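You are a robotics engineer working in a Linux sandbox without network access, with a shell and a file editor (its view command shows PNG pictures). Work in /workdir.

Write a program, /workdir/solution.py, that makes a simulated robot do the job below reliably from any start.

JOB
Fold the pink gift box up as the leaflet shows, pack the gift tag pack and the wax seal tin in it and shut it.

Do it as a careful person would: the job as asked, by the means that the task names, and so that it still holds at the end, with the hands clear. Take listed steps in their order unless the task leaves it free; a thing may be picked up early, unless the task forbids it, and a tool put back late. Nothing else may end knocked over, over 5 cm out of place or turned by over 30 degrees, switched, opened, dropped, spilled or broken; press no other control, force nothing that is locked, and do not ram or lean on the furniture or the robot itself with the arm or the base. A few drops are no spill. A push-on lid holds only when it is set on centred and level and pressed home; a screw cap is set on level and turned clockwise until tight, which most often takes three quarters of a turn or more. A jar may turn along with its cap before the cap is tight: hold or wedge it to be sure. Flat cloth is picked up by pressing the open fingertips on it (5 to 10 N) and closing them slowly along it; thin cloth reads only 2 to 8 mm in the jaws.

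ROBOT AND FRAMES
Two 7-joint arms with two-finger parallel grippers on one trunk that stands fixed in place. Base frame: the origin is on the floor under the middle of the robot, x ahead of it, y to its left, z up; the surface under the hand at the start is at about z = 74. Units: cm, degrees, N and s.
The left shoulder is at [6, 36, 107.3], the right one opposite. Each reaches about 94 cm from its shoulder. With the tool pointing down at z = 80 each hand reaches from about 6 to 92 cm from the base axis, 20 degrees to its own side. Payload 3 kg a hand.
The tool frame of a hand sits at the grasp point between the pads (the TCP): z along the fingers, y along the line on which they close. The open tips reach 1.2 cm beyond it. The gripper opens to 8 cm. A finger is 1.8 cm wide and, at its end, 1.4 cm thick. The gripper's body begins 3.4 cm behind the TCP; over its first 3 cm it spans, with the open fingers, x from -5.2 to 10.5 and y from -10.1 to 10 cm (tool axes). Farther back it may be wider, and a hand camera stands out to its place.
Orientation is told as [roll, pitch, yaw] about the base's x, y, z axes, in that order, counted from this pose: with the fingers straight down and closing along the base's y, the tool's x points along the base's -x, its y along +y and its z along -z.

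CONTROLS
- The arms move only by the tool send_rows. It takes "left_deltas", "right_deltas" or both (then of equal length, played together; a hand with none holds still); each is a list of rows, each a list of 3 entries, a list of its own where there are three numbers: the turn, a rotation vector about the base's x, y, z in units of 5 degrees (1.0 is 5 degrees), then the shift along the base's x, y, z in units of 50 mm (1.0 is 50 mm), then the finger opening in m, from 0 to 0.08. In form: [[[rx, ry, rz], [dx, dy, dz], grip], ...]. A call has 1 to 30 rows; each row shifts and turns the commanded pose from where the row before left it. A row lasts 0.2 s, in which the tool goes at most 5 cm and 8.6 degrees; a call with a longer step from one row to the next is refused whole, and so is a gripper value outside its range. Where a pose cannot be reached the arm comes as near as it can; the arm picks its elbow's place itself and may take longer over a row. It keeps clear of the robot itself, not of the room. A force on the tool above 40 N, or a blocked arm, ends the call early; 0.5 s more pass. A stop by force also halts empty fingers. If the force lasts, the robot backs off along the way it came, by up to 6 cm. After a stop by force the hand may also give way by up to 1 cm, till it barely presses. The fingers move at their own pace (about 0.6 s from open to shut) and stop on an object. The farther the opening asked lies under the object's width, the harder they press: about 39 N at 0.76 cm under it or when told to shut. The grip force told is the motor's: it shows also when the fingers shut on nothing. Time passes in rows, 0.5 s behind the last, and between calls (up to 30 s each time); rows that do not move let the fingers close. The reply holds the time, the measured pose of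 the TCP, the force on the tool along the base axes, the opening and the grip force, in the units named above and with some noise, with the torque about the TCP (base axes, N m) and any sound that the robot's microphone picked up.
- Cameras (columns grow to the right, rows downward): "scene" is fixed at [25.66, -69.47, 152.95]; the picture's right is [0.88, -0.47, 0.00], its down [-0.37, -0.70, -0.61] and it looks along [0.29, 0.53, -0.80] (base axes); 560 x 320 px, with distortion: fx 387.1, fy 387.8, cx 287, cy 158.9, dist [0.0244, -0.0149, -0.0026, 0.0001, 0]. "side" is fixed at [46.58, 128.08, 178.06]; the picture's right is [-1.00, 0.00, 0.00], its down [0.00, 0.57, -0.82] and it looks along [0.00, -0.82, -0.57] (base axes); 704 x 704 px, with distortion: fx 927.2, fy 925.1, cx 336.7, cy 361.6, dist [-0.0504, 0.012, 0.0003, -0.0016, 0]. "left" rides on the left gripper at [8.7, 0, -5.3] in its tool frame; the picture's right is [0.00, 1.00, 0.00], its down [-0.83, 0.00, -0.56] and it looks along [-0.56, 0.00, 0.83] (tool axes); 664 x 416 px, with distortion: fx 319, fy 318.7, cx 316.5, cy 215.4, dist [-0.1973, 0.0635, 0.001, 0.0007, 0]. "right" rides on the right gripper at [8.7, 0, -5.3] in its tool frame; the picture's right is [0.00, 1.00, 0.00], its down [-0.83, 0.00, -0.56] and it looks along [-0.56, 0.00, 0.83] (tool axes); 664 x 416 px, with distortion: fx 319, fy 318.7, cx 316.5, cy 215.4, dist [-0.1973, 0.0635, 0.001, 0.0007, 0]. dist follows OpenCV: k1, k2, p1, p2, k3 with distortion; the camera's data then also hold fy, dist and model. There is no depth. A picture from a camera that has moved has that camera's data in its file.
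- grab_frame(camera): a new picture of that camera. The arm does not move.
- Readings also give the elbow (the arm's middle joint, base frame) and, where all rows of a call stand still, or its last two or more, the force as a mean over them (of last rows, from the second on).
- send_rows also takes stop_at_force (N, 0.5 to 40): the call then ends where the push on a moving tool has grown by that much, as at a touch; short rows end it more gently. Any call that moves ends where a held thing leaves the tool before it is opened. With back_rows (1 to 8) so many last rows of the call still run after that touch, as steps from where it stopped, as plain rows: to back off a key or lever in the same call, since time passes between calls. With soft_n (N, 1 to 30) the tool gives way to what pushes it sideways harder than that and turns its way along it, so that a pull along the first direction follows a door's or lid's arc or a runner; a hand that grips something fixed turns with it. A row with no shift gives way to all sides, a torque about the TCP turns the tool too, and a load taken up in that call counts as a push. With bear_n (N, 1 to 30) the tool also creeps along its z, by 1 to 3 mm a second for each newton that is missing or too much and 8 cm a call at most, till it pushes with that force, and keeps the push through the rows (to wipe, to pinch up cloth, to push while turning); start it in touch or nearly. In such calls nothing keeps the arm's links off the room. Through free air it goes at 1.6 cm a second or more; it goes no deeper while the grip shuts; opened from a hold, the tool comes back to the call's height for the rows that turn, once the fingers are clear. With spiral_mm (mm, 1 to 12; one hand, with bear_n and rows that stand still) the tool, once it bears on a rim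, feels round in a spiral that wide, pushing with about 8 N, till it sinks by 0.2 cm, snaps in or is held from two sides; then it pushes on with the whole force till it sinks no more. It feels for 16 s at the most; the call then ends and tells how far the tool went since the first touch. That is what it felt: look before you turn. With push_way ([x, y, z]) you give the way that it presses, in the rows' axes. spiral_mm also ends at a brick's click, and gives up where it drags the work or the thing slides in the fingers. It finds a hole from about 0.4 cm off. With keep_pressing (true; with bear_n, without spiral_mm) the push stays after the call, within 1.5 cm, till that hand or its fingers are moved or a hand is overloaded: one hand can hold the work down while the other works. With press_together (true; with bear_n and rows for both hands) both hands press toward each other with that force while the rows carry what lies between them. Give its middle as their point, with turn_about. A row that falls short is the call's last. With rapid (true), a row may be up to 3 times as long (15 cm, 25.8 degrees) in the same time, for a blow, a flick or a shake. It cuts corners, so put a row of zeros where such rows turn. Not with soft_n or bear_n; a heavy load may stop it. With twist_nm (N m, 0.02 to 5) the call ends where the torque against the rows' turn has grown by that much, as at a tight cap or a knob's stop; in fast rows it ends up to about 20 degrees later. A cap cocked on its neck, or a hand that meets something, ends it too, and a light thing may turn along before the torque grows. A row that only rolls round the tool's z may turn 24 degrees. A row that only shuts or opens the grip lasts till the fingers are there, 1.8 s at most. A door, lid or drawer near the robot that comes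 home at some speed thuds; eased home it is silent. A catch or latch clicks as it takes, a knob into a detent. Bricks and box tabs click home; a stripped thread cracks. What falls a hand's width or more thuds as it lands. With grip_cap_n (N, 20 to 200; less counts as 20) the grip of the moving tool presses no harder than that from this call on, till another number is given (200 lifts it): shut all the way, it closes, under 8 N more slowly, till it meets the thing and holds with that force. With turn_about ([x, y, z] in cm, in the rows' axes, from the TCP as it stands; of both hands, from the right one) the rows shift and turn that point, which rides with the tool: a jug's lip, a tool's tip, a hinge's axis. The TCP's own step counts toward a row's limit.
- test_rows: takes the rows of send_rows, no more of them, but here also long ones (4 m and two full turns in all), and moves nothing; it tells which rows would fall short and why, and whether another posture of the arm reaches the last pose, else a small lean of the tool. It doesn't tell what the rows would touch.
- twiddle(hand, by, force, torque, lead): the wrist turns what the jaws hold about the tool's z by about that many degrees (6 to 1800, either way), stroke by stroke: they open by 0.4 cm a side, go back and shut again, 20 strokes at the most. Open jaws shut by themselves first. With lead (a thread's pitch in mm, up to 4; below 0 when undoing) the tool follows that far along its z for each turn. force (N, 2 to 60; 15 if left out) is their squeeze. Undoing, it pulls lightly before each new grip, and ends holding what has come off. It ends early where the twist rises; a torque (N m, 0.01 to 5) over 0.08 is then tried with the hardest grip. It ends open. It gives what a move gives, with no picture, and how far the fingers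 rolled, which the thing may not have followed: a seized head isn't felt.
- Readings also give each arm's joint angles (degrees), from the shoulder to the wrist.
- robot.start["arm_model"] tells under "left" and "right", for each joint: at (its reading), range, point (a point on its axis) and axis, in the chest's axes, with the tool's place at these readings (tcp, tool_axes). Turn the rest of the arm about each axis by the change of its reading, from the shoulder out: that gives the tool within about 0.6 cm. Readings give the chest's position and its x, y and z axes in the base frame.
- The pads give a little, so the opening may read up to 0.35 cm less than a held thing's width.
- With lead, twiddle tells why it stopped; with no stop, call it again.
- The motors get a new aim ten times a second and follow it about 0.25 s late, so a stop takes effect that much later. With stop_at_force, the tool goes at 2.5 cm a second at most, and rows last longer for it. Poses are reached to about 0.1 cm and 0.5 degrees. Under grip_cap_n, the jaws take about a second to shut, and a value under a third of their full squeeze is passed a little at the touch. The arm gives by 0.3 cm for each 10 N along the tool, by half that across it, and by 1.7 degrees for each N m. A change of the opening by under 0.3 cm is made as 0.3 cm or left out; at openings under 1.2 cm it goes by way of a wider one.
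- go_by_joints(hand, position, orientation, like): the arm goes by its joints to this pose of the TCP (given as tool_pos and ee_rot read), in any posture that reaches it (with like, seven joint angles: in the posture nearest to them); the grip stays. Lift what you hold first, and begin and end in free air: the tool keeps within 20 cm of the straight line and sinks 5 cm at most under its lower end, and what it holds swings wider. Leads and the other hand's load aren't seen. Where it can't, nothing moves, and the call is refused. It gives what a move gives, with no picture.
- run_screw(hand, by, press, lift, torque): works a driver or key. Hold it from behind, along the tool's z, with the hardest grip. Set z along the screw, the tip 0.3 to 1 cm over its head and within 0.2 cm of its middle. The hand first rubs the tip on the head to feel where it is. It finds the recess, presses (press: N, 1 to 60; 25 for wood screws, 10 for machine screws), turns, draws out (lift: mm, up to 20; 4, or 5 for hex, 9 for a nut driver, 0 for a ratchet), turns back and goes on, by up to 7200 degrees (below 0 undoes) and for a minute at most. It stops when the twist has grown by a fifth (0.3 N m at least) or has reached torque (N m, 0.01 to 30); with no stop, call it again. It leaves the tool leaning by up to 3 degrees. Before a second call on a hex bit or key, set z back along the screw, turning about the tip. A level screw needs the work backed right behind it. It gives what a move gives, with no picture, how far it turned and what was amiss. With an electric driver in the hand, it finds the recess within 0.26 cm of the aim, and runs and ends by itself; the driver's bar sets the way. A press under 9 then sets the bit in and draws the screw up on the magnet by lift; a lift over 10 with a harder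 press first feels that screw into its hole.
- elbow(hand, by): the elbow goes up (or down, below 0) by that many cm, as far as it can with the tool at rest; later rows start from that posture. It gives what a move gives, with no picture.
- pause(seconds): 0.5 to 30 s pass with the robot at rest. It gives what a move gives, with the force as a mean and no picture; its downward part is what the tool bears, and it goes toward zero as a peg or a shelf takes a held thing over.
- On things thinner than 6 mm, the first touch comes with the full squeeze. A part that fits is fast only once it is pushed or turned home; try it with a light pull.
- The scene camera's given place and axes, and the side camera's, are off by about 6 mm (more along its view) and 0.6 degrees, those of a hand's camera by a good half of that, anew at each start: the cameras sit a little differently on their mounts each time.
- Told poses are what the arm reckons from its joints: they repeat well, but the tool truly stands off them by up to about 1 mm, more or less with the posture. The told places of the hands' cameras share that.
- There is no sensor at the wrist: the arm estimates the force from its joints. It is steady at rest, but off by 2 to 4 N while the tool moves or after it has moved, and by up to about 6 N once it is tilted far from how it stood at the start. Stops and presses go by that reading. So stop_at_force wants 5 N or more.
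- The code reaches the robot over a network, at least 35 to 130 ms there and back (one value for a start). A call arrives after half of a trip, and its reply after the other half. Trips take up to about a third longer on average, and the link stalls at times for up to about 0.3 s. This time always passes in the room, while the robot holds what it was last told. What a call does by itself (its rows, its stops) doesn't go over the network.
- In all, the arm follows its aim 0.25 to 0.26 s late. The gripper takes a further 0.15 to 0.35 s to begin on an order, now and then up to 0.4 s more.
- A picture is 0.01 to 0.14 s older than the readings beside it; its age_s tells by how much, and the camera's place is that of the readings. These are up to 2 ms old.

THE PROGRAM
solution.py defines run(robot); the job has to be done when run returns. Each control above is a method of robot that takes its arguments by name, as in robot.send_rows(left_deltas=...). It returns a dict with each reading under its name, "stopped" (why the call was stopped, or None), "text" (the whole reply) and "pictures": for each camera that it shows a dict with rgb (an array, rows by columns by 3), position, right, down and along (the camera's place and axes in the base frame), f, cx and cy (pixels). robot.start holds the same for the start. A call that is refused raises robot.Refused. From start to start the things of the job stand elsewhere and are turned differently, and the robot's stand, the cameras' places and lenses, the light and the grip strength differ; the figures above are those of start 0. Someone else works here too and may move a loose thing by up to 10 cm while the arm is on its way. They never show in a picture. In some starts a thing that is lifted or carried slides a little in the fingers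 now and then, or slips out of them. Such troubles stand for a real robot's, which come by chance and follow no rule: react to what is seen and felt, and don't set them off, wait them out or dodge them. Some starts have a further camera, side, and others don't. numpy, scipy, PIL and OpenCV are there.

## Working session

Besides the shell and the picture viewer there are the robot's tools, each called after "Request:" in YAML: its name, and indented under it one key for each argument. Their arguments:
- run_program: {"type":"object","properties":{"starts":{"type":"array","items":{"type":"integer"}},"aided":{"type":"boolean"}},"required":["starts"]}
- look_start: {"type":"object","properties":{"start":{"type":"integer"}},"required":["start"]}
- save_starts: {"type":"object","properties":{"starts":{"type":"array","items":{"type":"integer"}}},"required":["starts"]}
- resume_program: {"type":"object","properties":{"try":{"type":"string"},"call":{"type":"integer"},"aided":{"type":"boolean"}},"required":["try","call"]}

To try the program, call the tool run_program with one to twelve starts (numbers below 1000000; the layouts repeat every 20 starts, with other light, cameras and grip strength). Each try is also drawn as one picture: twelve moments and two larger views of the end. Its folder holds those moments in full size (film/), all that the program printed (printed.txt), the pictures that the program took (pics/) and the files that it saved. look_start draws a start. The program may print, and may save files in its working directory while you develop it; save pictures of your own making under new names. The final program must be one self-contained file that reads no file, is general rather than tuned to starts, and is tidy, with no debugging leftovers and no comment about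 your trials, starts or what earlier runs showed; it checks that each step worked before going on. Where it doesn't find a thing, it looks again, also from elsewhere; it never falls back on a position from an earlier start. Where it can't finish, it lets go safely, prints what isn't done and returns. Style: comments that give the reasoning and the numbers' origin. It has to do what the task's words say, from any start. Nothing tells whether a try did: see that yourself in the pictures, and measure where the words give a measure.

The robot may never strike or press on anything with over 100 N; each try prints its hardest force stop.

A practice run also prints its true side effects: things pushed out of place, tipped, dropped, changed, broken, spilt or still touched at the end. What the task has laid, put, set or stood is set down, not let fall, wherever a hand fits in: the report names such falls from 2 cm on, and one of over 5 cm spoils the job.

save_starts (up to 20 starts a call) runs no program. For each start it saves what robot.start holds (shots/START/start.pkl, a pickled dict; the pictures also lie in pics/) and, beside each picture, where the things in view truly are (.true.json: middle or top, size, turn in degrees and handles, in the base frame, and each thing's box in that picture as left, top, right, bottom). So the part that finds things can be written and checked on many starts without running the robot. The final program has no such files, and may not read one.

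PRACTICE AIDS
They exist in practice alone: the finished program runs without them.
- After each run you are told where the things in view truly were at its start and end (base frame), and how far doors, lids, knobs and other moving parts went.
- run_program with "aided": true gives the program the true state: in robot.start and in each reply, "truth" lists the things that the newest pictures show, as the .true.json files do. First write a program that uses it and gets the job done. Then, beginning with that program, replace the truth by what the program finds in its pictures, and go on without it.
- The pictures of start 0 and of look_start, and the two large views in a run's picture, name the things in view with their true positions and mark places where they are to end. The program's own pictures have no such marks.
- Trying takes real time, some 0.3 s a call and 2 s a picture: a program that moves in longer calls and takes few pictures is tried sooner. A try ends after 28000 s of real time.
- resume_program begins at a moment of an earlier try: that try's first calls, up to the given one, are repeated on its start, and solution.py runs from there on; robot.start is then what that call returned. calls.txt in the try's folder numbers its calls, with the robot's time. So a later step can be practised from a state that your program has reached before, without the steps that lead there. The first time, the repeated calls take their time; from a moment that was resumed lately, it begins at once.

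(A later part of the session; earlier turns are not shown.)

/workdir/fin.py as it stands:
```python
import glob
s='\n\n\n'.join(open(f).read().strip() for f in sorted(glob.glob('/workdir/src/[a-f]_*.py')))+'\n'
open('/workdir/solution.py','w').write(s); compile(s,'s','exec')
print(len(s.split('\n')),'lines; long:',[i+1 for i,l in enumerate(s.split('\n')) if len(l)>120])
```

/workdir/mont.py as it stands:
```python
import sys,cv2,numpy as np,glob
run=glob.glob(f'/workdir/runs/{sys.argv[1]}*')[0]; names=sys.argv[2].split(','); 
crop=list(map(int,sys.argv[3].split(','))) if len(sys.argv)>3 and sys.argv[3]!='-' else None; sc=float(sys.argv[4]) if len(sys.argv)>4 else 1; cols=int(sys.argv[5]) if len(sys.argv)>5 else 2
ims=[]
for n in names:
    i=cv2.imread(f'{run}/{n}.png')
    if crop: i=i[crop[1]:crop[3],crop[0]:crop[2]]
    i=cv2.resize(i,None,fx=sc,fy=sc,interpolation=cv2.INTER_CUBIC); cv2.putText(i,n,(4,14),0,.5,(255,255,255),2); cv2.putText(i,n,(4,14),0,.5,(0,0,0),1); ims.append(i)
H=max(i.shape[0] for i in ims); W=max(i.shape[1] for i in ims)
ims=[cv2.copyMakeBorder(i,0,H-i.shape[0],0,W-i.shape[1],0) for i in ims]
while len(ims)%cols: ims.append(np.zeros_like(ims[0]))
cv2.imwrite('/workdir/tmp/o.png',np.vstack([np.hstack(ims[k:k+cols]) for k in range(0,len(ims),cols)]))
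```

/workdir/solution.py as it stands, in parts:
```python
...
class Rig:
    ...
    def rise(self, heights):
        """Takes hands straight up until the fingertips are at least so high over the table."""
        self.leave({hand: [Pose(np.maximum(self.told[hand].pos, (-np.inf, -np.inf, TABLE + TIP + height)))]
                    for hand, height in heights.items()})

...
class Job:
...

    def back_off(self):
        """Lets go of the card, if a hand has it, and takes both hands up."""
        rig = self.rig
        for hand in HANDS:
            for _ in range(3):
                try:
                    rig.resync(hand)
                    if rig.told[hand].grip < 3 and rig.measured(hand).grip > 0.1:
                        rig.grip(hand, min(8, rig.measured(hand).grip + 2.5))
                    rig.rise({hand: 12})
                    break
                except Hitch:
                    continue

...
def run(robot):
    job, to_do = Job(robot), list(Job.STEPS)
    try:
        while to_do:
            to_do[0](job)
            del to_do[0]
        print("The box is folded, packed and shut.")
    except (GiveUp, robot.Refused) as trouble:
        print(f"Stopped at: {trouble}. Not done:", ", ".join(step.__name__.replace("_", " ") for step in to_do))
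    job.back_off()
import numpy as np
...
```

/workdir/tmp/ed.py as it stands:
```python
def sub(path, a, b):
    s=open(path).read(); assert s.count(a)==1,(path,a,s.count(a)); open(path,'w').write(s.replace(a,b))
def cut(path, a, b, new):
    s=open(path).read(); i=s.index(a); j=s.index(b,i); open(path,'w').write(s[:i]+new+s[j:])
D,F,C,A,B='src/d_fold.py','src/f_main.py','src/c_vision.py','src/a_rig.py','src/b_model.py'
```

```bash
cd /workdir && python - <<'E'
exec(open('tmp/ed.py').read())
sub(F,"    def back_off(self):\n","    def back_off(self, height=12):\n")
sub(F,"                    rig.rise({hand: 12})\n                    break","                    rig.rise({hand: height})\n                    break")
sub(F,"    job.back_off()","    job.back_off(height=25)")
E
python fin.py && cp solution.py old/final_v4.py && diff old/final_v3.py solution.py; python -m pyflakes solution.py 2>&1 | head; grep -n -i "trial\|start [0-9]\|debug\|truth\|open(" solution.py
```

```text
1396 lines; long: []
1025c1025
<     def back_off(self):
---
>     def back_off(self, height=12):
1034c1034
<                     rig.rise({hand: 12})
---
>                     rig.rise({hand: height})
1119c1119,1120
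<         if not rig.move(FRONT, Pose(spot.world((0, 0, base + grasp))), stop_at_force=12):
---
>         # The item may be moved even now. At 1 cm a second, the arm's lag adds under 10 N to a touch on its top.
>         if not rig.move(FRONT, Pose(spot.world((0, 0, base + grasp))), stop_at_force=12, step=0.2):
1394c1395
<     job.back_off()
---
>     job.back_off(height=25)
python3.13: No module named pyflakes
```

Request:
run_program:
  starts: [260,261,262,263,264,265,266,267,268,269]

```text
start 260: the program ran to its end; ended at 681 s after 364 calls; force stops 0; side effects: none; picture: runs/121_start260/film.png
truly, at the start (base frame, cm): pink gift box middle [47.1, -14.0, 74.1], turned 153.0 degrees; gift tag pack middle [41.9, 14.2, 74.8], turned -21.0 degrees; pink gift box inside top [47.0, -14.2, 74.3], turned 153.0 degrees; wax seal tin middle [53.1, 13.1, 74.8], turned -76.0 degrees; pink gift box left back ear middle [51.9, -27.4, 74.1], turned to 0.0 degrees (shut 90.0, open 0.0); pink gift box back wall middle [42.7, -22.8, 74.1], turned to -0.0 degrees (shut 90.0, open 0.0); pink gift box left lid wing middle [46.7, -35.5, 74.1], turned to 0.0 degrees (shut 90.0, open 0.0); pink gift box lid middle [38.5, -31.1, 74.1], turned to 0.0 degrees (shut 90.0, open 0.0); pink gift box left side middle [56.3, -18.7, 74.1], turned to 0.0 degrees (shut 90.0, open 0.0); pink gift box lid flap middle [34.5, -39.0, 74.1], turned to 0.0 degrees (shut 90.0, open 0.0); pink gift box right back ear middle [33.5, -18.1, 74.1], turned to 0.0 degrees (shut 90.0, open 0.0); pink gift box right lid wing middle [30.0, -27.1, 74.1], turned to 0.0 degrees (shut 90.0, open 0.0); pink gift box right side middle [37.9, -9.4, 74.1], turned to 0.0 degrees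 (shut 90.0, open 0.0); pink gift box left front ear middle [60.8, -9.7, 74.1], turned to -0.0 degrees (shut 90.0, open 0.0); pink gift box front wall middle [51.6, -5.2, 74.1], turned to -0.0 degrees (shut 90.0, open 0.0); iron type holder middle [69.0, 4.0, 75.0], turned -90.0 degrees
truly, at the end (base frame, cm): pink gift box middle [47.3, 18.4, 74.1], turned -180.0 degrees; gift tag pack middle [47.2, 15.1, 75.1], turned 91.0 degrees; pink gift box inside top [47.3, 18.2, 74.3], turned -180.0 degrees; wax seal tin middle [47.3, 21.3, 75.1], turned -121.0 degrees; pink gift box lid middle [47.3, 17.7, 78.3], turned to 93.9 degrees (shut 90.0, open 0.0); pink gift box right lid wing middle [39.6, 17.9, 76.6], turned to 92.1 degrees (shut 90.0, open 0.0); pink gift box wall top middle [47.2, 25.7, 78.5], turned to 79.2 degrees (shut 90.0, open 0.0); pink gift box right side middle [39.1, 18.3, 76.3], turned to 89.4 degrees (shut 90.0, open 0.0); pink gift box right back ear middle [41.6, 11.0, 76.3], turned to 90.2 degrees (shut 90.0, open 0.0); pink gift box right front ear middle [41.7, 25.7, 76.3], turned to 89.5 degrees (shut 90.0, open 0.0); pink gift box lid flap middle [47.2, 24.9, 76.3], turned to 85.8 degrees (shut 90.0, open 0.0); pink gift box inner wall middle [47.2, 25.4, 76.5], turned to 99.7 degrees (shut 90.0, open 0.0); pink gift box back wall middle [47.3, 10.6, 76.3], turned to 87.6 degrees (shut 90.0, open 0.0); pink gift box front wall middle [47.2, 26.1, 76.3], turned to 89.4 degrees (shut 90.0, open 0.0); pink gift box left lid wing middle [54.9, 18.0, 76.6], turned to 92.3 degrees (shut 90.0, open 0.0); pink gift box left front ear middle [52.7, 25.8, 76.3], turned to 89.5 degrees (shut 90.0, open 0.0)
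truly, parts that move: pink gift box left back ear turns from 90 (shut) to 0 (open) degrees: 0 at the start, -35.7 to 155.5 on the way, 87.6 at the end; pink gift box back wall turns from 90 (shut) to 0 (open) degrees: -0 at the start, -0.6 to 90.6 on the way, 87.6 at the end; pink gift box left lid wing turns from 90 (shut) to 0 (open) degrees: 0 at the start, 0 to 162.5 on the way, 92.3 at the end; pink gift box lid turns from 90 (shut) to 0 (open) degrees: 0 at the start, -0.2 to 93.9 on the way, 93.9 at the end; pink gift box left side turns from 90 (shut) to 0 (open) degrees: 0 at the start, 0 to 148.5 on the way, 89.4 at the end; pink gift box lid flap turns from 90 (shut) to 0 (open) degrees: 0 at the start, -0.1 to 121.5 on the way, 85.8 at the end; pink gift box right back ear turns from 90 (shut) to 0 (open) degrees: 0 at the start, -51.7 to 157.5 on the way, 90.2 at the end; pink gift box right lid wing turns from 90 (shut) to 0 (open) degrees: 0 at the start, -0.1 to 161.9 on the way, 92.1 at the end
The box is folded, packed and shut.

start 261: the program ran to its end; ended at 682 s after 357 calls; force stops 0; side effects: none; picture: runs/121_start261/film.png
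truly, at the start (base frame, cm): pink gift box middle [45.2, -22.3, 74.1], turned 146.0 degrees; gift tag pack middle [35.2, 12.3, 74.8], turned 152.0 degrees; pink gift box inside top [45.1, -22.4, 74.3], turned 146.0 degrees; wax seal tin middle [52.4, 8.7, 74.8], turned -114.0 degrees; iron type holder middle [64.0, 4.0, 75.0], turned -90.0 degrees; pink gift box back wall middle [39.7, -30.4, 74.1], turned to -0.0 degrees (shut 90.0, open 0.0); pink gift box left back ear middle [48.3, -36.1, 74.1], turned to 0.0 degrees (shut 90.0, open 0.0); pink gift box left side middle [53.8, -28.0, 74.1], turned to 0.0 degrees (shut 90.0, open 0.0); pink gift box lid middle [34.5, -38.1, 74.1], turned to 0.0 degrees (shut 90.0, open 0.0); pink gift box right back ear middle [31.2, -24.6, 74.1], turned to 0.0 degrees (shut 90.0, open 0.0); pink gift box right side middle [36.7, -16.5, 74.1], turned to 0.0 degrees (shut 90.0, open 0.0); pink gift box front wall middle [50.7, -14.1, 74.1], turned to -0.0 degrees (shut 90.0, open 0.0); pink gift box left lid wing middle [42.1, -43.6, 74.1], turned to 0.0 degrees (shut 90.0, open 0.0); pink gift box left front ear middle [59.4, -19.7, 74.1], turned to -0.0 degrees (shut 90.0, open 0.0); pink gift box wall top middle [52.1, -12.1, 74.1], turned to -0.0 degrees (shut 90.0, open 0.0); pink gift box right lid wing middle [26.6, -33.1, 74.1], turned to 0.0 degrees (shut 90.0, open 0.0)
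truly, at the end (base frame, cm): pink gift box middle [43.3, 18.1, 74.1], turned -179.0 degrees; gift tag pack middle [43.6, 14.9, 75.1], turned -88.0 degrees; pink gift box inside top [43.4, 17.9, 74.3], turned -179.0 degrees; wax seal tin middle [43.3, 21.1, 75.1], turned -159.0 degrees; pink gift box lid middle [43.4, 17.4, 78.3], turned to 94.0 degrees (shut 90.0, open 0.0); pink gift box right lid wing middle [35.7, 17.5, 76.7], turned to 91.5 degrees (shut 90.0, open 0.0); pink gift box wall top middle [43.3, 25.4, 78.5], turned to 78.3 degrees (shut 90.0, open 0.0); pink gift box right side middle [35.2, 18.0, 76.3], turned to 89.3 degrees (shut 90.0, open 0.0); pink gift box right front ear middle [37.8, 25.4, 76.3], turned to 89.5 degrees (shut 90.0, open 0.0); pink gift box right back ear middle [37.7, 10.7, 76.3], turned to 89.6 degrees (shut 90.0, open 0.0); pink gift box lid flap middle [43.3, 24.6, 76.4], turned to 85.6 degrees (shut 90.0, open 0.0); pink gift box inner wall middle [43.3, 25.0, 76.5], turned to 100.5 degrees (shut 90.0, open 0.0); pink gift box front wall middle [43.3, 25.7, 76.3], turned to 89.5 degrees (shut 90.0, open 0.0); pink gift box back wall middle [43.4, 10.3, 76.3], turned to 87.2 degrees (shut 90.0, open 0.0); pink gift box left lid wing middle [51.0, 17.7, 76.7], turned to 93.3 degrees (shut 90.0, open 0.0); pink gift box left front ear middle [48.7, 25.5, 76.3], turned to 89.6 degrees (shut 90.0, open 0.0)
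truly, parts that move: pink gift box back wall turns from 90 (shut) to 0 (open) degrees: -0 at the start, -0.7 to 90.6 on the way, 87.2 at the end; pink gift box left back ear turns from 90 (shut) to 0 (open) degrees: 0 at the start, -41.9 to 154.8 on the way, 88 at the end; pink gift box left side turns from 90 (shut) to 0 (open) degrees: 0 at the start, -0.1 to 150 on the way, 89.8 at the end; pink gift box lid turns from 90 (shut) to 0 (open) degrees: 0 at the start, -0.3 to 94 on the way, 94 at the end; pink gift box right back ear turns from 90 (shut) to 0 (open) degrees: 0 at the start, -55.2 to 159.9 on the way, 89.6 at the end; pink gift box right side turns from 90 (shut) to 0 (open) degrees: 0 at the start, 0 to 153.5 on the way, 89.3 at the end; pink gift box front wall turns from 90 (shut) to 0 (open) degrees: -0 at the start, -0 to 91 on the way, 89.5 at the end; pink gift box left lid wing turns from 90 (shut) to 0 (open) degrees: 0 at the start, 0 to 164 on the way, 93.3 at the end
The box is folded, packed and shut.

start 262: the program ran to its end; ended at 724 s after 393 calls; force stops 2, the hardest at 40 N; side effects: none; picture: runs/121_start262/film.png
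truly, at the start (base frame, cm): pink gift box middle [43.5, -8.1, 74.1], turned 158.0 degrees; gift tag pack middle [35.5, 17.5, 74.8], turned -108.0 degrees; pink gift box inside top [43.4, -8.3, 74.3], turned 158.0 degrees; wax seal tin middle [49.1, 16.9, 74.8], turned -91.0 degrees; pink gift box left back ear middle [49.3, -21.0, 74.1], turned to 0.0 degrees (shut 90.0, open 0.0); pink gift box left side middle [53.0, -12.0, 74.1], turned to 0.0 degrees (shut 90.0, open 0.0); pink gift box left lid wing middle [44.7, -29.6, 74.1], turned to 0.0 degrees (shut 90.0, open 0.0); pink gift box back wall middle [39.7, -17.2, 74.1], turned to -0.0 degrees (shut 90.0, open 0.0); pink gift box lid middle [36.2, -25.8, 74.1], turned to 0.0 degrees (shut 90.0, open 0.0); pink gift box left front ear middle [56.8, -2.7, 74.1], turned to -0.0 degrees (shut 90.0, open 0.0); roller handle middle [64.0, -41.1, 76.5], turned -90.0 degrees; pink gift box lid flap middle [32.8, -34.0, 74.1], turned to 0.0 degrees (shut 90.0, open 0.0); iron type holder middle [64.0, 9.0, 75.0], turned -90.0 degrees; pink gift box front wall middle [47.2, 1.0, 74.1], turned to -0.0 degrees (shut 90.0, open 0.0); pink gift box right back ear middle [30.2, -13.2, 74.1], turned to 0.0 degrees (shut 90.0, open 0.0); pink gift box right lid wing middle [27.5, -22.5, 74.1], turned to 0.0 degrees (shut 90.0, open 0.0)
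truly, at the end (base frame, cm): pink gift box middle [43.6, 6.3, 74.1], turned -180.0 degrees; gift tag pack middle [44.1, 16.7, 74.8], turned -90.0 degrees; pink gift box inside top [43.6, 6.1, 74.3], turned -180.0 degrees; wax seal tin middle [53.9, 39.1, 74.8], turned -90.0 degrees; pink gift box lid flap middle [43.7, -16.8, 85.4], turned to 68.7 degrees (shut 90.0, open 0.0); pink gift box wall top middle [43.6, 13.6, 78.5], turned to 81.7 degrees (shut 90.0, open 0.0); pink gift box inner wall middle [43.6, 13.3, 76.4], turned to 97.3 degrees (shut 90.0, open 0.0); pink gift box front wall middle [43.6, 14.0, 76.3], turned to 89.4 degrees (shut 90.0, open 0.0); pink gift box right front ear middle [38.1, 13.6, 76.3], turned to 89.5 degrees (shut 90.0, open 0.0); pink gift box left front ear middle [49.1, 13.6, 76.3], turned to 89.5 degrees (shut 90.0, open 0.0); pink gift box right side middle [35.4, 6.3, 76.3], turned to 89.0 degrees (shut 90.0, open 0.0); pink gift box left side middle [51.8, 6.3, 76.3], turned to 89.3 degrees (shut 90.0, open 0.0); pink gift box lid middle [43.7, -11.3, 79.7], turned to 15.3 degrees (shut 90.0, open 0.0); pink gift box right lid wing middle [36.0, -10.6, 81.2], turned to 92.3 degrees (shut 90.0, open 0.0); pink gift box left lid wing middle [51.3, -10.6, 81.2], turned to 93.1 degrees (shut 90.0, open 0.0); pink gift box right back ear middle [37.9, -1.1, 76.3], turned to 88.3 degrees (shut 90.0, open 0.0)
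truly, parts that move: pink gift box left back ear turns from 90 (shut) to 0 (open) degrees: 0 at the start, -51.1 to 154.9 on the way, 87.1 at the end; pink gift box left side turns from 90 (shut) to 0 (open) degrees: 0 at the start, 0 to 152.5 on the way, 89.3 at the end; pink gift box left lid wing turns from 90 (shut) to 0 (open) degrees: 0 at the start, 0 to 163.4 on the way, 93.1 at the end; pink gift box back wall turns from 90 (shut) to 0 (open) degrees: -0 at the start, -0.7 to 85.1 on the way, 19.5 at the end; pink gift box lid turns from 90 (shut) to 0 (open) degrees: 0 at the start, -0.5 to 40.1 on the way, 15.3 at the end; pink gift box left front ear turns from 90 (shut) to 0 (open) degrees: -0 at the start, -51.2 to 156.4 on the way, 89.5 at the end; pink gift box lid flap turns from 90 (shut) to 0 (open) degrees: 0 at the start, -0.1 to 122.5 on the way, 68.7 at the end; pink gift box front wall turns from 90 (shut) to 0 (open) degrees: -0 at the start, -0.1 to 90.9 on the way, 89.4 at the end
packing the gift tag pack: stopped in row 12 (left hand): the force on the tool passed its limit at 40 N (the readings are from after the stop)
packing the gift tag pack: stopped in row 2 (left hand): the force on the tool passed its limit at 40 N (the readings are from after the stop)
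packing the gift tag pack: the jaws do not hold the gift tag pack across
packing the gift tag pack: the jaws do not hold the gift tag pack across
packing the gift tag pack: the jaws do not hold the gift tag pack across
Stopped at: packing the gift tag pack. Not done: pack items, shut box

start 263: the program ran to its end; ended at 737 s after 396 calls; force stops 0; side effects: none; picture: runs/121_start263/film.png
truly, at the start (base frame, cm): pink gift box middle [45.1, -11.9, 74.1], turned 178.0 degrees; gift tag pack middle [39.4, 16.8, 74.8], turned 87.0 degrees; pink gift box inside top [45.1, -12.0, 74.3], turned 178.0 degrees; wax seal tin middle [49.1, 17.7, 74.8], turned -77.0 degrees; pink gift box left back ear middle [55.1, -22.0, 74.1], turned to 0.0 degrees (shut 90.0, open 0.0); iron type holder middle [64.0, 9.0, 75.0], turned -90.0 degrees; pink gift box back wall middle [44.8, -21.7, 74.1], turned to -0.0 degrees (shut 90.0, open 0.0); pink gift box left side middle [55.4, -12.2, 74.1], turned to 0.0 degrees (shut 90.0, open 0.0); pink gift box inner wall middle [45.6, 2.9, 74.1], turned to 0.0 degrees (shut 90.0, open 0.0); pink gift box left lid wing middle [53.8, -31.6, 74.1], turned to 0.0 degrees (shut 90.0, open 0.0); pink gift box lid middle [44.5, -31.0, 74.1], turned to 0.0 degrees (shut 90.0, open 0.0); pink gift box wall top middle [45.5, 0.4, 74.1], turned to -0.0 degrees (shut 90.0, open 0.0); pink gift box right back ear middle [34.5, -21.3, 74.1], turned to 0.0 degrees (shut 90.0, open 0.0); pink gift box left front ear middle [55.7, -2.2, 74.1], turned to -0.0 degrees (shut 90.0, open 0.0); pink gift box right side middle [34.8, -11.5, 74.1], turned to 0.0 degrees (shut 90.0, open 0.0); pink gift box front wall middle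 [45.4, -2.0, 74.1], turned to -0.0 degrees (shut 90.0, open 0.0)
truly, at the end (base frame, cm): pink gift box middle [43.4, 18.1, 74.1], turned -179.0 degrees; gift tag pack middle [34.3, 40.9, 74.8], turned 90.0 degrees; pink gift box inside top [43.4, 17.9, 74.3], turned -179.0 degrees; wax seal tin middle [54.0, 38.8, 74.8], turned -72.0 degrees; pink gift box lid flap middle [43.9, -4.4, 86.1], turned to 67.7 degrees (shut 90.0, open 0.0); pink gift box lid middle [43.8, 0.7, 80.1], turned to 16.8 degrees (shut 90.0, open 0.0); pink gift box left lid wing middle [51.4, 1.7, 81.6], turned to 93.4 degrees (shut 90.0, open 0.0); pink gift box right lid wing middle [36.1, 1.3, 81.6], turned to 92.3 degrees (shut 90.0, open 0.0); pink gift box wall top middle [43.3, 25.4, 78.5], turned to 77.9 degrees (shut 90.0, open 0.0); pink gift box right front ear middle [37.8, 25.3, 76.3], turned to 89.5 degrees (shut 90.0, open 0.0); pink gift box front wall middle [43.3, 25.7, 76.3], turned to 89.5 degrees (shut 90.0, open 0.0); pink gift box inner wall middle [43.3, 25.0, 76.5], turned to 100.9 degrees (shut 90.0, open 0.0); pink gift box back wall middle [43.6, 8.4, 74.9], turned to 21.1 degrees (shut 90.0, open 0.0); pink gift box left front ear middle [48.7, 25.5, 76.3], turned to 89.5 degrees (shut 90.0, open 0.0); pink gift box right back ear middle [37.8, 10.5, 76.3], turned to 87.8 degrees (shut 90.0, open 0.0); pink gift box left back ear middle [49.3, 10.9, 76.3], turned to 90.7 degrees (shut 90.0, open 0.0)
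truly, parts that move: pink gift box left back ear turns from 90 (shut) to 0 (open) degrees: 0 at the start, -44.4 to 160.6 on the way, 90.7 at the end; pink gift box back wall turns from 90 (shut) to 0 (open) degrees: -0 at the start, -0.7 to 86 on the way, 21.1 at the end; pink gift box left side turns from 90 (shut) to 0 (open) degrees: 0 at the start, 0 to 150.7 on the way, 89.4 at the end; pink gift box inner wall turns from 90 (shut) to 0 (open) degrees: 0 at the start, 0 to 129.5 on the way, 100.9 at the end; pink gift box left lid wing turns from 90 (shut) to 0 (open) degrees: 0 at the start, 0 to 163.6 on the way, 93.4 at the end; pink gift box lid turns from 90 (shut) to 0 (open) degrees: 0 at the start, -0.3 to 39.4 on the way, 16.8 at the end; pink gift box wall top turns from 90 (shut) to 0 (open) degrees: -0 at the start, -0 to 80.7 on the way, 77.9 at the end; pink gift box right back ear turns from 90 (shut) to 0 (open) degrees: 0 at the start, -55.6 to 155.6 on the way, 87.8 at the end
setting the wax seal tin aside: stopped in row 5 (left hand): the held thing left the tool
packing the gift tag pack: the jaws do not hold the gift tag pack across
packing the gift tag pack: the jaws do not hold the gift tag pack across
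packing the gift tag pack: the jaws do not hold the gift tag pack across
packing the gift tag pack: the jaws do not hold the gift tag pack across
packing the gift tag pack: the jaws do not hold the gift tag pack across
Stopped at: packing the gift tag pack. Not done: pack items, shut box

start 264: the program ran to its end; ended at 722 s after 392 calls; force stops 0; side effects: none; picture: runs/121_start264/film.png
truly, at the start (base frame, cm): pink gift box middle [47.8, -7.8, 74.1], turned -180.0 degrees; gift tag pack middle [37.2, 15.1, 74.8], turned -24.0 degrees; pink gift box inside top [47.8, -8.0, 74.3], turned -180.0 degrees; wax seal tin middle [51.5, 15.2, 74.8], turned -75.0 degrees; pink gift box left back ear middle [58.1, -17.5, 74.1], turned to 0.0 degrees (shut 90.0, open 0.0); pink gift box left lid wing middle [57.2, -27.1, 74.1], turned to 0.0 degrees (shut 90.0, open 0.0); pink gift box left side middle [58.1, -7.7, 74.1], turned to 0.0 degrees (shut 90.0, open 0.0); gift box leaflet middle [92.1, -16.4, 87.3], turned -99.0 degrees; pink gift box back wall middle [47.8, -17.6, 74.1], turned to -0.0 degrees (shut 90.0, open 0.0); pink gift box lid middle [47.9, -26.9, 74.1], turned to 0.0 degrees (shut 90.0, open 0.0); roller handle middle [69.0, -41.1, 76.5], turned -90.0 degrees; pink gift box lid flap middle [48.0, -35.8, 74.1], turned to 0.0 degrees (shut 90.0, open 0.0); pink gift box left front ear middle [58.0, 2.3, 74.1], turned to -0.0 degrees (shut 90.0, open 0.0); pink gift box inner wall middle [47.6, 7.0, 74.1], turned to 0.0 degrees (shut 90.0, open 0.0); pink gift box right lid wing middle [38.6, -27.3, 74.1], turned to 0.0 degrees (shut 90.0, open 0.0); pink gift box right back ear middle [37.5, -17.6, 74.1], turned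 to 0.0 degrees (shut 90.0, open 0.0)
truly, at the end (base frame, cm): pink gift box middle [47.1, 18.3, 74.1], turned -179.0 degrees; gift tag pack middle [47.1, 15.0, 75.1], turned 91.0 degrees; pink gift box inside top [47.1, 18.1, 74.3], turned -179.0 degrees; wax seal tin middle [47.1, 21.2, 75.1], turned -118.0 degrees; pink gift box lid middle [47.2, 17.6, 78.4], turned to 93.4 degrees (shut 90.0, open 0.0); pink gift box right lid wing middle [39.5, 17.7, 76.7], turned to 91.8 degrees (shut 90.0, open 0.0); pink gift box wall top middle [47.0, 25.6, 78.5], turned to 77.8 degrees (shut 90.0, open 0.0); pink gift box right side middle [39.0, 18.1, 76.3], turned to 89.2 degrees (shut 90.0, open 0.0); pink gift box right back ear middle [41.5, 10.8, 76.3], turned to 89.5 degrees (shut 90.0, open 0.0); pink gift box right front ear middle [41.5, 25.5, 76.3], turned to 89.5 degrees (shut 90.0, open 0.0); pink gift box lid flap middle [47.0, 24.8, 76.6], turned to 86.1 degrees (shut 90.0, open 0.0); pink gift box inner wall middle [47.0, 25.2, 76.5], turned to 101.0 degrees (shut 90.0, open 0.0); pink gift box front wall middle [47.0, 26.0, 76.3], turned to 89.5 degrees (shut 90.0, open 0.0); pink gift box back wall middle [47.3, 10.5, 76.3], turned to 87.1 degrees (shut 90.0, open 0.0); pink gift box left lid wing middle [54.8, 18.0, 76.7], turned to 92.1 degrees (shut 90.0, open 0.0); pink gift box left front ear middle [52.5, 25.7, 76.3], turned to 89.5 degrees (shut 90.0, open 0.0)
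truly, parts that move: pink gift box left back ear turns from 90 (shut) to 0 (open) degrees: 0 at the start, -39.4 to 154.7 on the way, 88 at the end; pink gift box left lid wing turns from 90 (shut) to 0 (open) degrees: 0 at the start, 0 to 162.1 on the way, 92.1 at the end; pink gift box left side turns from 90 (shut) to 0 (open) degrees: 0 at the start, 0 to 149.4 on the way, 89.3 at the end; pink gift box back wall turns from 90 (shut) to 0 (open) degrees: -0 at the start, -0.7 to 90.6 on the way, 87.1 at the end; pink gift box lid turns from 90 (shut) to 0 (open) degrees: 0 at the start, -0.5 to 93.5 on the way, 93.4 at the end; pink gift box lid flap turns from 90 (shut) to 0 (open) degrees: 0 at the start, -0.1 to 126.9 on the way, 86.1 at the end; pink gift box left front ear turns from 90 (shut) to 0 (open) degrees: -0 at the start, -39.5 to 155.9 on the way, 89.5 at the end; pink gift box inner wall turns from 90 (shut) to 0 (open) degrees: 0 at the start, 0 to 127.8 on the way, 101 at the end
setting the gift tag pack aside: a finger met something on its way down to the gift tag pack
The box is folded, packed and shut.

start 265: the program ran to its end; ended at 669 s after 373 calls; force stops 0; side effects: none; picture: runs/121_start265/film.png
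truly, at the start (base frame, cm): pink gift box middle [42.5, -16.6, 74.1], turned -159.0 degrees; gift tag pack middle [35.5, 13.8, 74.8], turned 104.0 degrees; pink gift box inside top [42.6, -16.8, 74.3], turned -159.0 degrees; wax seal tin middle [50.1, 14.2, 74.8], turned -73.0 degrees; pink gift box back wall middle [46.1, -25.8, 74.1], turned to -0.0 degrees (shut 90.0, open 0.0); iron type holder middle [64.0, 9.0, 75.0], turned -90.0 degrees; pink gift box left back ear middle [55.6, -22.1, 74.1], turned to 0.0 degrees (shut 90.0, open 0.0); pink gift box lid middle [49.4, -34.5, 74.1], turned to 0.0 degrees (shut 90.0, open 0.0); pink gift box left side middle [52.2, -13.0, 74.1], turned to 0.0 degrees (shut 90.0, open 0.0); pink gift box left lid wing middle [58.2, -31.4, 74.1], turned to 0.0 degrees (shut 90.0, open 0.0); pink gift box right back ear middle [36.4, -29.4, 74.1], turned to 0.0 degrees (shut 90.0, open 0.0); pink gift box right lid wing middle [40.8, -38.1, 74.1], turned to 0.0 degrees (shut 90.0, open 0.0); pink gift box right side middle [32.9, -20.3, 74.1], turned to 0.0 degrees (shut 90.0, open 0.0); pink gift box lid flap middle [52.5, -42.8, 74.1], turned to 0.0 degrees (shut 90.0, open 0.0); pink gift box front wall middle [39.0, -7.5, 74.1], turned to -0.0 degrees (shut 90.0, open 0.0); pink gift box left front ear middle [48.6, -3.6, 74.1], turned to -0.0 degrees (shut 90.0, open 0.0)
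truly, at the end (base frame, cm): pink gift box middle [43.7, 17.7, 74.1], turned -179.0 degrees; gift tag pack middle [43.7, 14.6, 75.1], turned 90.0 degrees; pink gift box inside top [43.7, 17.5, 74.3], turned -179.0 degrees; wax seal tin middle [43.6, 20.8, 75.1], turned -118.0 degrees; pink gift box lid middle [43.7, 17.0, 78.4], turned to 93.6 degrees (shut 90.0, open 0.0); pink gift box right lid wing middle [36.0, 17.1, 76.7], turned to 92.0 degrees (shut 90.0, open 0.0); pink gift box wall top middle [43.6, 25.0, 78.5], turned to 77.4 degrees (shut 90.0, open 0.0); pink gift box right side middle [35.5, 17.6, 76.3], turned to 89.2 degrees (shut 90.0, open 0.0); pink gift box right back ear middle [38.0, 10.3, 76.3], turned to 89.5 degrees (shut 90.0, open 0.0); pink gift box right front ear middle [38.1, 24.9, 76.3], turned to 89.5 degrees (shut 90.0, open 0.0); pink gift box lid flap middle [43.6, 24.2, 76.6], turned to 86.0 degrees (shut 90.0, open 0.0); pink gift box inner wall middle [43.6, 24.6, 76.5], turned to 101.4 degrees (shut 90.0, open 0.0); pink gift box back wall middle [43.8, 9.9, 76.3], turned to 87.1 degrees (shut 90.0, open 0.0); pink gift box front wall middle [43.6, 25.4, 76.3], turned to 89.5 degrees (shut 90.0, open 0.0); pink gift box left lid wing middle [51.3, 17.3, 76.7], turned to 92.8 degrees (shut 90.0, open 0.0); pink gift box left front ear middle [49.0, 25.1, 76.3], turned to 89.6 degrees (shut 90.0, open 0.0)
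truly, parts that move: pink gift box back wall turns from 90 (shut) to 0 (open) degrees: -0 at the start, -0.6 to 90.6 on the way, 87.1 at the end; pink gift box left back ear turns from 90 (shut) to 0 (open) degrees: 0 at the start, -38.2 to 157.9 on the way, 88.9 at the end; pink gift box lid turns from 90 (shut) to 0 (open) degrees: 0 at the start, -0.5 to 93.6 on the way, 93.6 at the end; pink gift box left side turns from 90 (shut) to 0 (open) degrees: 0 at the start, 0 to 149.1 on the way, 89.5 at the end; pink gift box left lid wing turns from 90 (shut) to 0 (open) degrees: 0 at the start, 0 to 163.5 on the way, 92.8 at the end; pink gift box right back ear turns from 90 (shut) to 0 (open) degrees: 0 at the start, -55.2 to 157.6 on the way, 89.5 at the end; pink gift box right lid wing turns from 90 (shut) to 0 (open) degrees: 0 at the start, 0 to 162.1 on the way, 92 at the end; pink gift box right side turns from 90 (shut) to 0 (open) degrees: 0 at the start, 0 to 153.5 on the way, 89.2 at the end
The box is folded, packed and shut.

start 266: the program ran to its end; ended at 715 s after 399 calls; force stops 1, the hardest at 40 N; side effects: none; picture: runs/121_start266/film.png
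truly, at the start (base frame, cm): pink gift box middle [51.6, -13.3, 74.1], turned 155.0 degrees; gift tag pack middle [41.9, 16.3, 74.8], turned -102.0 degrees; pink gift box inside top [51.5, -13.4, 74.3], turned 155.0 degrees; wax seal tin middle [59.3, 20.2, 74.8], turned -105.0 degrees; iron type holder middle [74.0, 9.0, 75.0], turned -90.0 degrees; pink gift box back wall middle [47.5, -22.2, 74.1], turned to -0.0 degrees (shut 90.0, open 0.0); pink gift box left back ear middle [56.8, -26.4, 74.1], turned to 0.0 degrees (shut 90.0, open 0.0); pink gift box left side middle [60.9, -17.6, 74.1], turned to 0.0 degrees (shut 90.0, open 0.0); pink gift box lid middle [43.6, -30.6, 74.1], turned to 0.0 degrees (shut 90.0, open 0.0); pink gift box right back ear middle [38.1, -17.8, 74.1], turned to 0.0 degrees (shut 90.0, open 0.0); pink gift box left lid wing middle [51.9, -34.8, 74.1], turned to 0.0 degrees (shut 90.0, open 0.0); pink gift box right side middle [42.2, -8.9, 74.1], turned to 0.0 degrees (shut 90.0, open 0.0); pink gift box inner wall middle [57.8, 0.1, 74.1], turned to 0.0 degrees (shut 90.0, open 0.0); pink gift box front wall middle [55.7, -4.3, 74.1], turned to -0.0 degrees (shut 90.0, open 0.0); pink gift box right lid wing middle [35.0, -27.0, 74.1], turned to 0.0 degrees (shut 90.0, open 0.0); pink gift box left front ear middle [65.1, -8.5, 74.1], turned to -0.0 degrees (shut 90.0, open 0.0)
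truly, at the end (base frame, cm): pink gift box middle [47.1, 17.9, 74.1], turned -179.0 degrees; gift tag pack middle [47.3, 14.8, 75.1], turned -88.0 degrees; pink gift box inside top [47.1, 17.7, 74.3], turned -179.0 degrees; wax seal tin middle [47.1, 21.1, 75.1], turned -149.0 degrees; pink gift box lid middle [47.1, 17.2, 78.3], turned to 94.2 degrees (shut 90.0, open 0.0); pink gift box right lid wing middle [39.4, 17.3, 76.6], turned to 91.8 degrees (shut 90.0, open 0.0); pink gift box wall top middle [46.9, 25.3, 78.5], turned to 78.6 degrees (shut 90.0, open 0.0); pink gift box right side middle [38.9, 17.7, 76.3], turned to 89.3 degrees (shut 90.0, open 0.0); pink gift box right back ear middle [41.5, 10.4, 76.3], turned to 89.4 degrees (shut 90.0, open 0.0); pink gift box right front ear middle [41.4, 25.1, 76.3], turned to 89.5 degrees (shut 90.0, open 0.0); pink gift box lid flap middle [46.9, 24.4, 76.4], turned to 85.4 degrees (shut 90.0, open 0.0); pink gift box inner wall middle [46.9, 24.9, 76.5], turned to 100.2 degrees (shut 90.0, open 0.0); pink gift box front wall middle [46.9, 25.6, 76.3], turned to 89.4 degrees (shut 90.0, open 0.0); pink gift box back wall middle [47.2, 10.2, 76.3], turned to 87.2 degrees (shut 90.0, open 0.0); pink gift box left lid wing middle [54.7, 17.6, 76.6], turned to 92.2 degrees (shut 90.0, open 0.0); pink gift box left front ear middle [52.3, 25.4, 76.3], turned to 89.5 degrees (shut 90.0, open 0.0)
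truly, parts that move: pink gift box back wall turns from 90 (shut) to 0 (open) degrees: -0 at the start, -0.7 to 90.6 on the way, 87.2 at the end; pink gift box left back ear turns from 90 (shut) to 0 (open) degrees: 0 at the start, -32.6 to 155.9 on the way, 87.9 at the end; pink gift box left side turns from 90 (shut) to 0 (open) degrees: 0 at the start, -0.1 to 147.7 on the way, 89.5 at the end; pink gift box lid turns from 90 (shut) to 0 (open) degrees: 0 at the start, -0.4 to 94.2 on the way, 94.2 at the end; pink gift box right back ear turns from 90 (shut) to 0 (open) degrees: 0 at the start, -53.1 to 158.8 on the way, 89.4 at the end; pink gift box left lid wing turns from 90 (shut) to 0 (open) degrees: 0 at the start, -0.1 to 162.1 on the way, 92.2 at the end; pink gift box right side turns from 90 (shut) to 0 (open) degrees: 0 at the start, 0 to 152.9 on the way, 89.3 at the end; pink gift box inner wall turns from 90 (shut) to 0 (open) degrees: 0 at the start, 0 to 129.7 on the way, 100.2 at the end
The box is folded, packed and shut.

start 267: the program ran to its end; ended at 705 s after 360 calls; force stops 0; side effects: none; picture: runs/121_start267/film.png
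truly, at the start (base frame, cm): pink gift box middle [42.8, -18.6, 74.1], turned 158.0 degrees; gift tag pack middle [37.2, 13.9, 74.8], turned 80.0 degrees; pink gift box inside top [42.8, -18.8, 74.3], turned 158.0 degrees; wax seal tin middle [50.8, 11.2, 74.8], turned -96.0 degrees; pink gift box left back ear middle [48.7, -31.5, 74.1], turned to 0.0 degrees (shut 90.0, open 0.0); pink gift box left side middle [52.4, -22.4, 74.1], turned to 0.0 degrees (shut 90.0, open 0.0); roller handle middle [64.0, -46.1, 76.5], turned -90.0 degrees; pink gift box left lid wing middle [44.3, -40.1, 74.1], turned to 0.0 degrees (shut 90.0, open 0.0); iron type holder middle [64.0, 4.0, 75.0], turned -90.0 degrees; gift box leaflet middle [82.0, -22.5, 87.3], turned -96.0 degrees; pink gift box back wall middle [39.2, -27.7, 74.1], turned to -0.0 degrees (shut 90.0, open 0.0); pink gift box left front ear middle [56.1, -13.1, 74.1], turned to -0.0 degrees (shut 90.0, open 0.0); pink gift box lid middle [35.7, -36.3, 74.1], turned to 0.0 degrees (shut 90.0, open 0.0); pink gift box inner wall middle [48.3, -4.9, 74.1], turned to 0.0 degrees (shut 90.0, open 0.0); pink gift box front wall middle [46.5, -9.5, 74.1], turned to -0.0 degrees (shut 90.0, open 0.0); pink gift box lid flap middle [32.4, -44.6, 74.1], turned to 0.0 degrees (shut 90.0, open 0.0)
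truly, at the end (base frame, cm): pink gift box middle [43.3, 18.6, 74.1], turned -179.0 degrees; gift tag pack middle [43.4, 15.4, 75.1], turned 93.0 degrees; pink gift box inside top [43.3, 18.5, 74.3], turned -179.0 degrees; wax seal tin middle [43.1, 21.4, 75.1], turned -139.0 degrees; pink gift box lid middle [43.4, 17.9, 78.4], turned to 93.3 degrees (shut 90.0, open 0.0); pink gift box right lid wing middle [35.7, 18.0, 76.8], turned to 92.8 degrees (shut 90.0, open 0.0); pink gift box wall top middle [43.2, 26.0, 78.5], turned to 78.1 degrees (shut 90.0, open 0.0); pink gift box right side middle [35.2, 18.4, 76.3], turned to 89.2 degrees (shut 90.0, open 0.0); pink gift box right front ear middle [37.7, 25.8, 76.3], turned to 89.5 degrees (shut 90.0, open 0.0); pink gift box right back ear middle [37.8, 11.2, 76.3], turned to 89.4 degrees (shut 90.0, open 0.0); pink gift box lid flap middle [43.2, 25.1, 76.6], turned to 86.2 degrees (shut 90.0, open 0.0); pink gift box inner wall middle [43.2, 25.6, 76.5], turned to 100.7 degrees (shut 90.0, open 0.0); pink gift box front wall middle [43.2, 26.3, 76.3], turned to 89.5 degrees (shut 90.0, open 0.0); pink gift box back wall middle [43.5, 10.9, 76.3], turned to 87.1 degrees (shut 90.0, open 0.0); pink gift box left lid wing middle [51.0, 18.3, 76.8], turned to 92.3 degrees (shut 90.0, open 0.0); pink gift box left front ear middle [48.6, 26.1, 76.3], turned to 89.5 degrees (shut 90.0, open 0.0)
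truly, parts that move: pink gift box left back ear turns from 90 (shut) to 0 (open) degrees: 0 at the start, -39.5 to 156.1 on the way, 88 at the end; pink gift box left side turns from 90 (shut) to 0 (open) degrees: 0 at the start, -0.1 to 149.4 on the way, 89.5 at the end; pink gift box left lid wing turns from 90 (shut) to 0 (open) degrees: 0 at the start, 0 to 161.7 on the way, 92.3 at the end; pink gift box back wall turns from 90 (shut) to 0 (open) degrees: -0 at the start, -0.7 to 90.6 on the way, 87.1 at the end; pink gift box left front ear turns from 90 (shut) to 0 (open) degrees: -0 at the start, -39.6 to 157.9 on the way, 89.5 at the end; pink gift box lid turns from 90 (shut) to 0 (open) degrees: 0 at the start, -0.3 to 93.3 on the way, 93.3 at the end; pink gift box inner wall turns from 90 (shut) to 0 (open) degrees: 0 at the start, 0 to 128 on the way, 100.7 at the end; pink gift box front wall turns from 90 (shut) to 0 (open) degrees: -0 at the start, -0 to 91 on the way, 89.5 at the end
The box is folded, packed and shut.

start 268: the program ran to its end; ended at 711 s after 363 calls; force stops 0; side effects: none; picture: runs/121_start268/film.png
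truly, at the start (base frame, cm): pink gift box middle [44.4, -26.2, 74.1], turned -112.0 degrees; gift tag pack middle [38.7, 4.5, 74.8], turned 169.0 degrees; pink gift box inside top [44.6, -26.3, 74.3], turned -112.0 degrees; wax seal tin middle [51.9, 3.9, 74.8], turned -116.0 degrees; pink gift box right back ear middle [49.6, -39.4, 74.1], turned to 0.0 degrees (shut 90.0, open 0.0); pink gift box right lid wing middle [58.9, -42.1, 74.1], turned to 0.0 degrees (shut 90.0, open 0.0); pink gift box right side middle [40.6, -35.8, 74.1], turned to 0.0 degrees (shut 90.0, open 0.0); pink gift box back wall middle [53.5, -29.9, 74.1], turned to -0.0 degrees (shut 90.0, open 0.0); pink gift box lid middle [62.2, -33.4, 74.1], turned to 0.0 degrees (shut 90.0, open 0.0); iron type holder middle [64.0, -6.0, 75.0], turned -90.0 degrees; roller handle middle [64.0, -56.1, 76.5], turned -90.0 degrees; pink gift box right front ear middle [31.3, -32.1, 74.1], turned to -0.0 degrees (shut 90.0, open 0.0); pink gift box lid flap middle [70.4, -36.6, 74.1], turned to 0.0 degrees (shut 90.0, open 0.0); pink gift box left back ear middle [57.3, -20.3, 74.1], turned to 0.0 degrees (shut 90.0, open 0.0); pink gift box left lid wing middle [65.9, -24.8, 74.1], turned to 0.0 degrees (shut 90.0, open 0.0); pink gift box front wall middle [35.3, -22.6, 74.1], turned to -0.0 degrees (shut 90.0, open 0.0)
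truly, at the end (base frame, cm): pink gift box middle [43.4, 17.6, 74.1], turned -179.0 degrees; gift tag pack middle [43.6, 14.3, 75.1], turned -90.0 degrees; pink gift box inside top [43.4, 17.5, 74.3], turned -179.0 degrees; wax seal tin middle [43.4, 20.6, 75.1], turned -158.0 degrees; pink gift box lid middle [43.4, 16.9, 78.3], turned to 93.7 degrees (shut 90.0, open 0.0); pink gift box right lid wing middle [35.7, 17.1, 76.7], turned to 92.0 degrees (shut 90.0, open 0.0); pink gift box wall top middle [43.3, 25.0, 78.5], turned to 77.8 degrees (shut 90.0, open 0.0); pink gift box right side middle [35.2, 17.5, 76.3], turned to 89.3 degrees (shut 90.0, open 0.0); pink gift box right front ear middle [37.8, 24.9, 76.3], turned to 89.5 degrees (shut 90.0, open 0.0); pink gift box right back ear middle [37.7, 10.2, 76.3], turned to 89.3 degrees (shut 90.0, open 0.0); pink gift box lid flap middle [43.3, 24.1, 76.5], turned to 85.9 degrees (shut 90.0, open 0.0); pink gift box inner wall middle [43.3, 24.6, 76.5], turned to 101.1 degrees (shut 90.0, open 0.0); pink gift box front wall middle [43.3, 25.3, 76.3], turned to 89.5 degrees (shut 90.0, open 0.0); pink gift box back wall middle [43.5, 9.9, 76.3], turned to 87.1 degrees (shut 90.0, open 0.0); pink gift box left lid wing middle [51.0, 17.3, 76.7], turned to 92.9 degrees (shut 90.0, open 0.0); pink gift box left front ear middle [48.8, 25.0, 76.3], turned to 89.6 degrees (shut 90.0, open 0.0)
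truly, parts that move: pink gift box right back ear turns from 90 (shut) to 0 (open) degrees: 0 at the start, -56.1 to 158.3 on the way, 89.3 at the end; pink gift box right lid wing turns from 90 (shut) to 0 (open) degrees: 0 at the start, -0.1 to 161.8 on the way, 92 at the end; pink gift box right side turns from 90 (shut) to 0 (open) degrees: 0 at the start, -0.1 to 153.8 on the way, 89.3 at the end; pink gift box back wall turns from 90 (shut) to 0 (open) degrees: -0 at the start, -0.6 to 90.6 on the way, 87.1 at the end; pink gift box lid turns from 90 (shut) to 0 (open) degrees: 0 at the start, -0.3 to 93.7 on the way, 93.7 at the end; pink gift box right front ear turns from 90 (shut) to 0 (open) degrees: -0 at the start, -56.1 to 155.6 on the way, 89.5 at the end; pink gift box lid flap turns from 90 (shut) to 0 (open) degrees: 0 at the start, -0.1 to 125.6 on the way, 85.9 at the end; pink gift box left back ear turns from 90 (shut) to 0 (open) degrees: 0 at the start, -40.8 to 156.1 on the way, 88.1 at the end
setting the wax seal tin aside: a finger met something on its way down to the wax seal tin
The box is folded, packed and shut.

start 269: the program ran to its end; ended at 698 s after 386 calls; force stops 0; side effects: none; picture: runs/121_start269/film.png
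truly, at the start (base frame, cm): pink gift box middle [47.7, -13.7, 74.1], turned -176.0 degrees; gift tag pack middle [35.3, 15.5, 74.8], turned 158.0 degrees; pink gift box inside top [47.7, -13.9, 74.3], turned -176.0 degrees; wax seal tin middle [52.0, 14.3, 74.8], turned -109.0 degrees; pink gift box left lid wing middle [58.3, -32.4, 74.1], turned to 0.0 degrees (shut 90.0, open 0.0); pink gift box left back ear middle [58.6, -22.8, 74.1], turned to 0.0 degrees (shut 90.0, open 0.0); pink gift box lid middle [49.0, -32.8, 74.1], turned to 0.0 degrees (shut 90.0, open 0.0); pink gift box back wall middle [48.3, -23.5, 74.1], turned to -0.0 degrees (shut 90.0, open 0.0); gift box leaflet middle [81.7, -21.7, 87.3], turned -91.0 degrees; pink gift box left side middle [58.0, -13.0, 74.1], turned to 0.0 degrees (shut 90.0, open 0.0); pink gift box lid flap middle [49.6, -41.6, 74.1], turned to 0.0 degrees (shut 90.0, open 0.0); iron type holder middle [64.0, 4.0, 75.0], turned -90.0 degrees; pink gift box right lid wing middle [39.7, -33.7, 74.1], turned to 0.0 degrees (shut 90.0, open 0.0); pink gift box right back ear middle [38.1, -24.2, 74.1], turned to 0.0 degrees (shut 90.0, open 0.0); roller handle middle [64.0, -46.1, 76.5], turned -90.0 degrees; pink gift box inner wall middle [46.6, 1.0, 74.1], turned to 0.0 degrees (shut 90.0, open 0.0)
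truly, at the end (base frame, cm): pink gift box middle [43.4, 17.9, 74.1], turned -180.0 degrees; gift tag pack middle [43.6, 14.7, 75.1], turned -90.0 degrees; pink gift box inside top [43.4, 17.7, 74.3], turned -180.0 degrees; wax seal tin middle [43.3, 20.8, 75.1], turned -153.0 degrees; pink gift box lid middle [43.4, 17.2, 78.4], turned to 93.3 degrees (shut 90.0, open 0.0); pink gift box right lid wing middle [35.7, 17.4, 76.8], turned to 91.7 degrees (shut 90.0, open 0.0); pink gift box wall top middle [43.4, 25.3, 78.5], turned to 78.5 degrees (shut 90.0, open 0.0); pink gift box right side middle [35.2, 17.9, 76.3], turned to 89.2 degrees (shut 90.0, open 0.0); pink gift box right back ear middle [37.6, 10.5, 76.3], turned to 89.3 degrees (shut 90.0, open 0.0); pink gift box right front ear middle [37.9, 25.2, 76.3], turned to 89.5 degrees (shut 90.0, open 0.0); pink gift box lid flap middle [43.4, 24.4, 76.6], turned to 86.2 degrees (shut 90.0, open 0.0); pink gift box inner wall middle [43.4, 24.9, 76.5], turned to 100.4 degrees (shut 90.0, open 0.0); pink gift box front wall middle [43.4, 25.6, 76.3], turned to 89.4 degrees (shut 90.0, open 0.0); pink gift box back wall middle [43.4, 10.1, 76.3], turned to 87.1 degrees (shut 90.0, open 0.0); pink gift box left lid wing middle [51.0, 17.5, 76.8], turned to 92.8 degrees (shut 90.0, open 0.0); pink gift box left front ear middle [48.8, 25.2, 76.3], turned to 89.5 degrees (shut 90.0, open 0.0)
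truly, parts that move: pink gift box left lid wing turns from 90 (shut) to 0 (open) degrees: 0 at the start, 0 to 163.9 on the way, 92.8 at the end; pink gift box left back ear turns from 90 (shut) to 0 (open) degrees: 0 at the start, -37.5 to 157.7 on the way, 88.8 at the end; pink gift box lid turns from 90 (shut) to 0 (open) degrees: 0 at the start, -0.5 to 93.3 on the way, 93.3 at the end; pink gift box back wall turns from 90 (shut) to 0 (open) degrees: -0 at the start, -0.6 to 90.6 on the way, 87.1 at the end; pink gift box left side turns from 90 (shut) to 0 (open) degrees: 0 at the start, 0 to 148.9 on the way, 89.4 at the end; pink gift box lid flap turns from 90 (shut) to 0 (open) degrees: 0 at the start, -0.1 to 122.9 on the way, 86.2 at the end; pink gift box right lid wing turns from 90 (shut) to 0 (open) degrees: 0 at the start, -0.1 to 161.9 on the way, 91.7 at the end; pink gift box right back ear turns from 90 (shut) to 0 (open) degrees: 0 at the start, -55.1 to 157.4 on the way, 89.3 at the end
setting the wax seal tin aside: stopped in row 5 (left hand): the held thing left the tool
The box is folded, packed and shut.
```

```bash
cd /workdir && for r in 121_start262 121_start263; do ls runs/$r/pics/*_left.png | tail -16 | xargs -n1 basename | sed 's/_left.png//' | tr '\n' ' '; echo; done; python - <<'E'
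for r,a in (('121_start262',330),('121_start263',335)):
    L=[l.split() for l in open(f'/workdir/runs/{r}/calls.txt')]
    print(r,' | '.join(f"{L[i][0]} {float(L[i][1])-float(L[i-1][1]):.1f} {L[i][3][:2]}" for i in range(a,min(len(L),a+36))))
E
python mont.py 121_start263 $(cd runs/121_start263; ls pics/*_left.png | tail -16 | head -6 | sed 's/.png//' | tr '\n' ',' | sed 's/,$//') - 0.6 3; cp tmp/o.png tmp/o1.png;  python mont.py 121_start262 $(cd runs/121_start262; ls pics/*_left.png | tail -14 | head -9 | sed 's/.png//' | tr '\n' ',' | sed 's/,$//') - 0.6 3
```

```text
289 300 315 356 373 376 389 391 394 400 403 413 416 427 430 441 
366 369 377 382 385 394 397 401 410 413 416 426 429 432 442 445 
121_start262 331 2.8 se | 332 3.0 se | 333 1.7 se | 334 3.2 se | 335 1.0 se | 336 2.0 se | 337 0.9 se | 338 0.7 se | 339 0.8 se | 340 0.9 se | 341 3.0 se | 342 0.1 gr | 343 2.2 se | 344 0.1 gr | 345 3.1 se | 346 3.0 se | 347 0.0 gr | 348 2.7 se | 349 1.0 se | 350 0.8 se | 351 3.2 se | 352 0.1 gr | 353 3.0 se | 354 3.0 se | 355 0.1 gr | 356 2.8 se | 357 3.0 se | 358 5.6 se | 359 0.8 se | 360 1.2 se | 361 1.1 se | 362 0.8 se | 363 0.8 se | 364 3.2 se | 365 0.1 gr | 366 3.1 se
121_start263 336 3.1 se | 337 0.1 gr | 338 3.0 se | 339 3.0 se | 340 2.8 se | 341 0.9 se | 342 1.3 se | 343 0.8 se | 344 0.8 se | 345 3.1 se | 346 0.1 gr | 347 3.1 se | 348 1.7 se | 349 0.1 gr | 350 2.7 se | 351 2.8 se | 352 0.1 gr | 353 3.4 se | 354 3.1 se | 355 2.8 se | 356 1.2 se | 357 1.1 se | 358 0.8 se | 359 0.8 se | 360 3.1 se | 361 0.1 gr | 362 3.1 se | 363 1.8 se | 364 0.1 gr | 365 2.6 se | 366 2.9 se | 367 0.1 gr | 368 3.1 se | 369 3.0 se | 370 2.9 se | 371 1.9 se
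```

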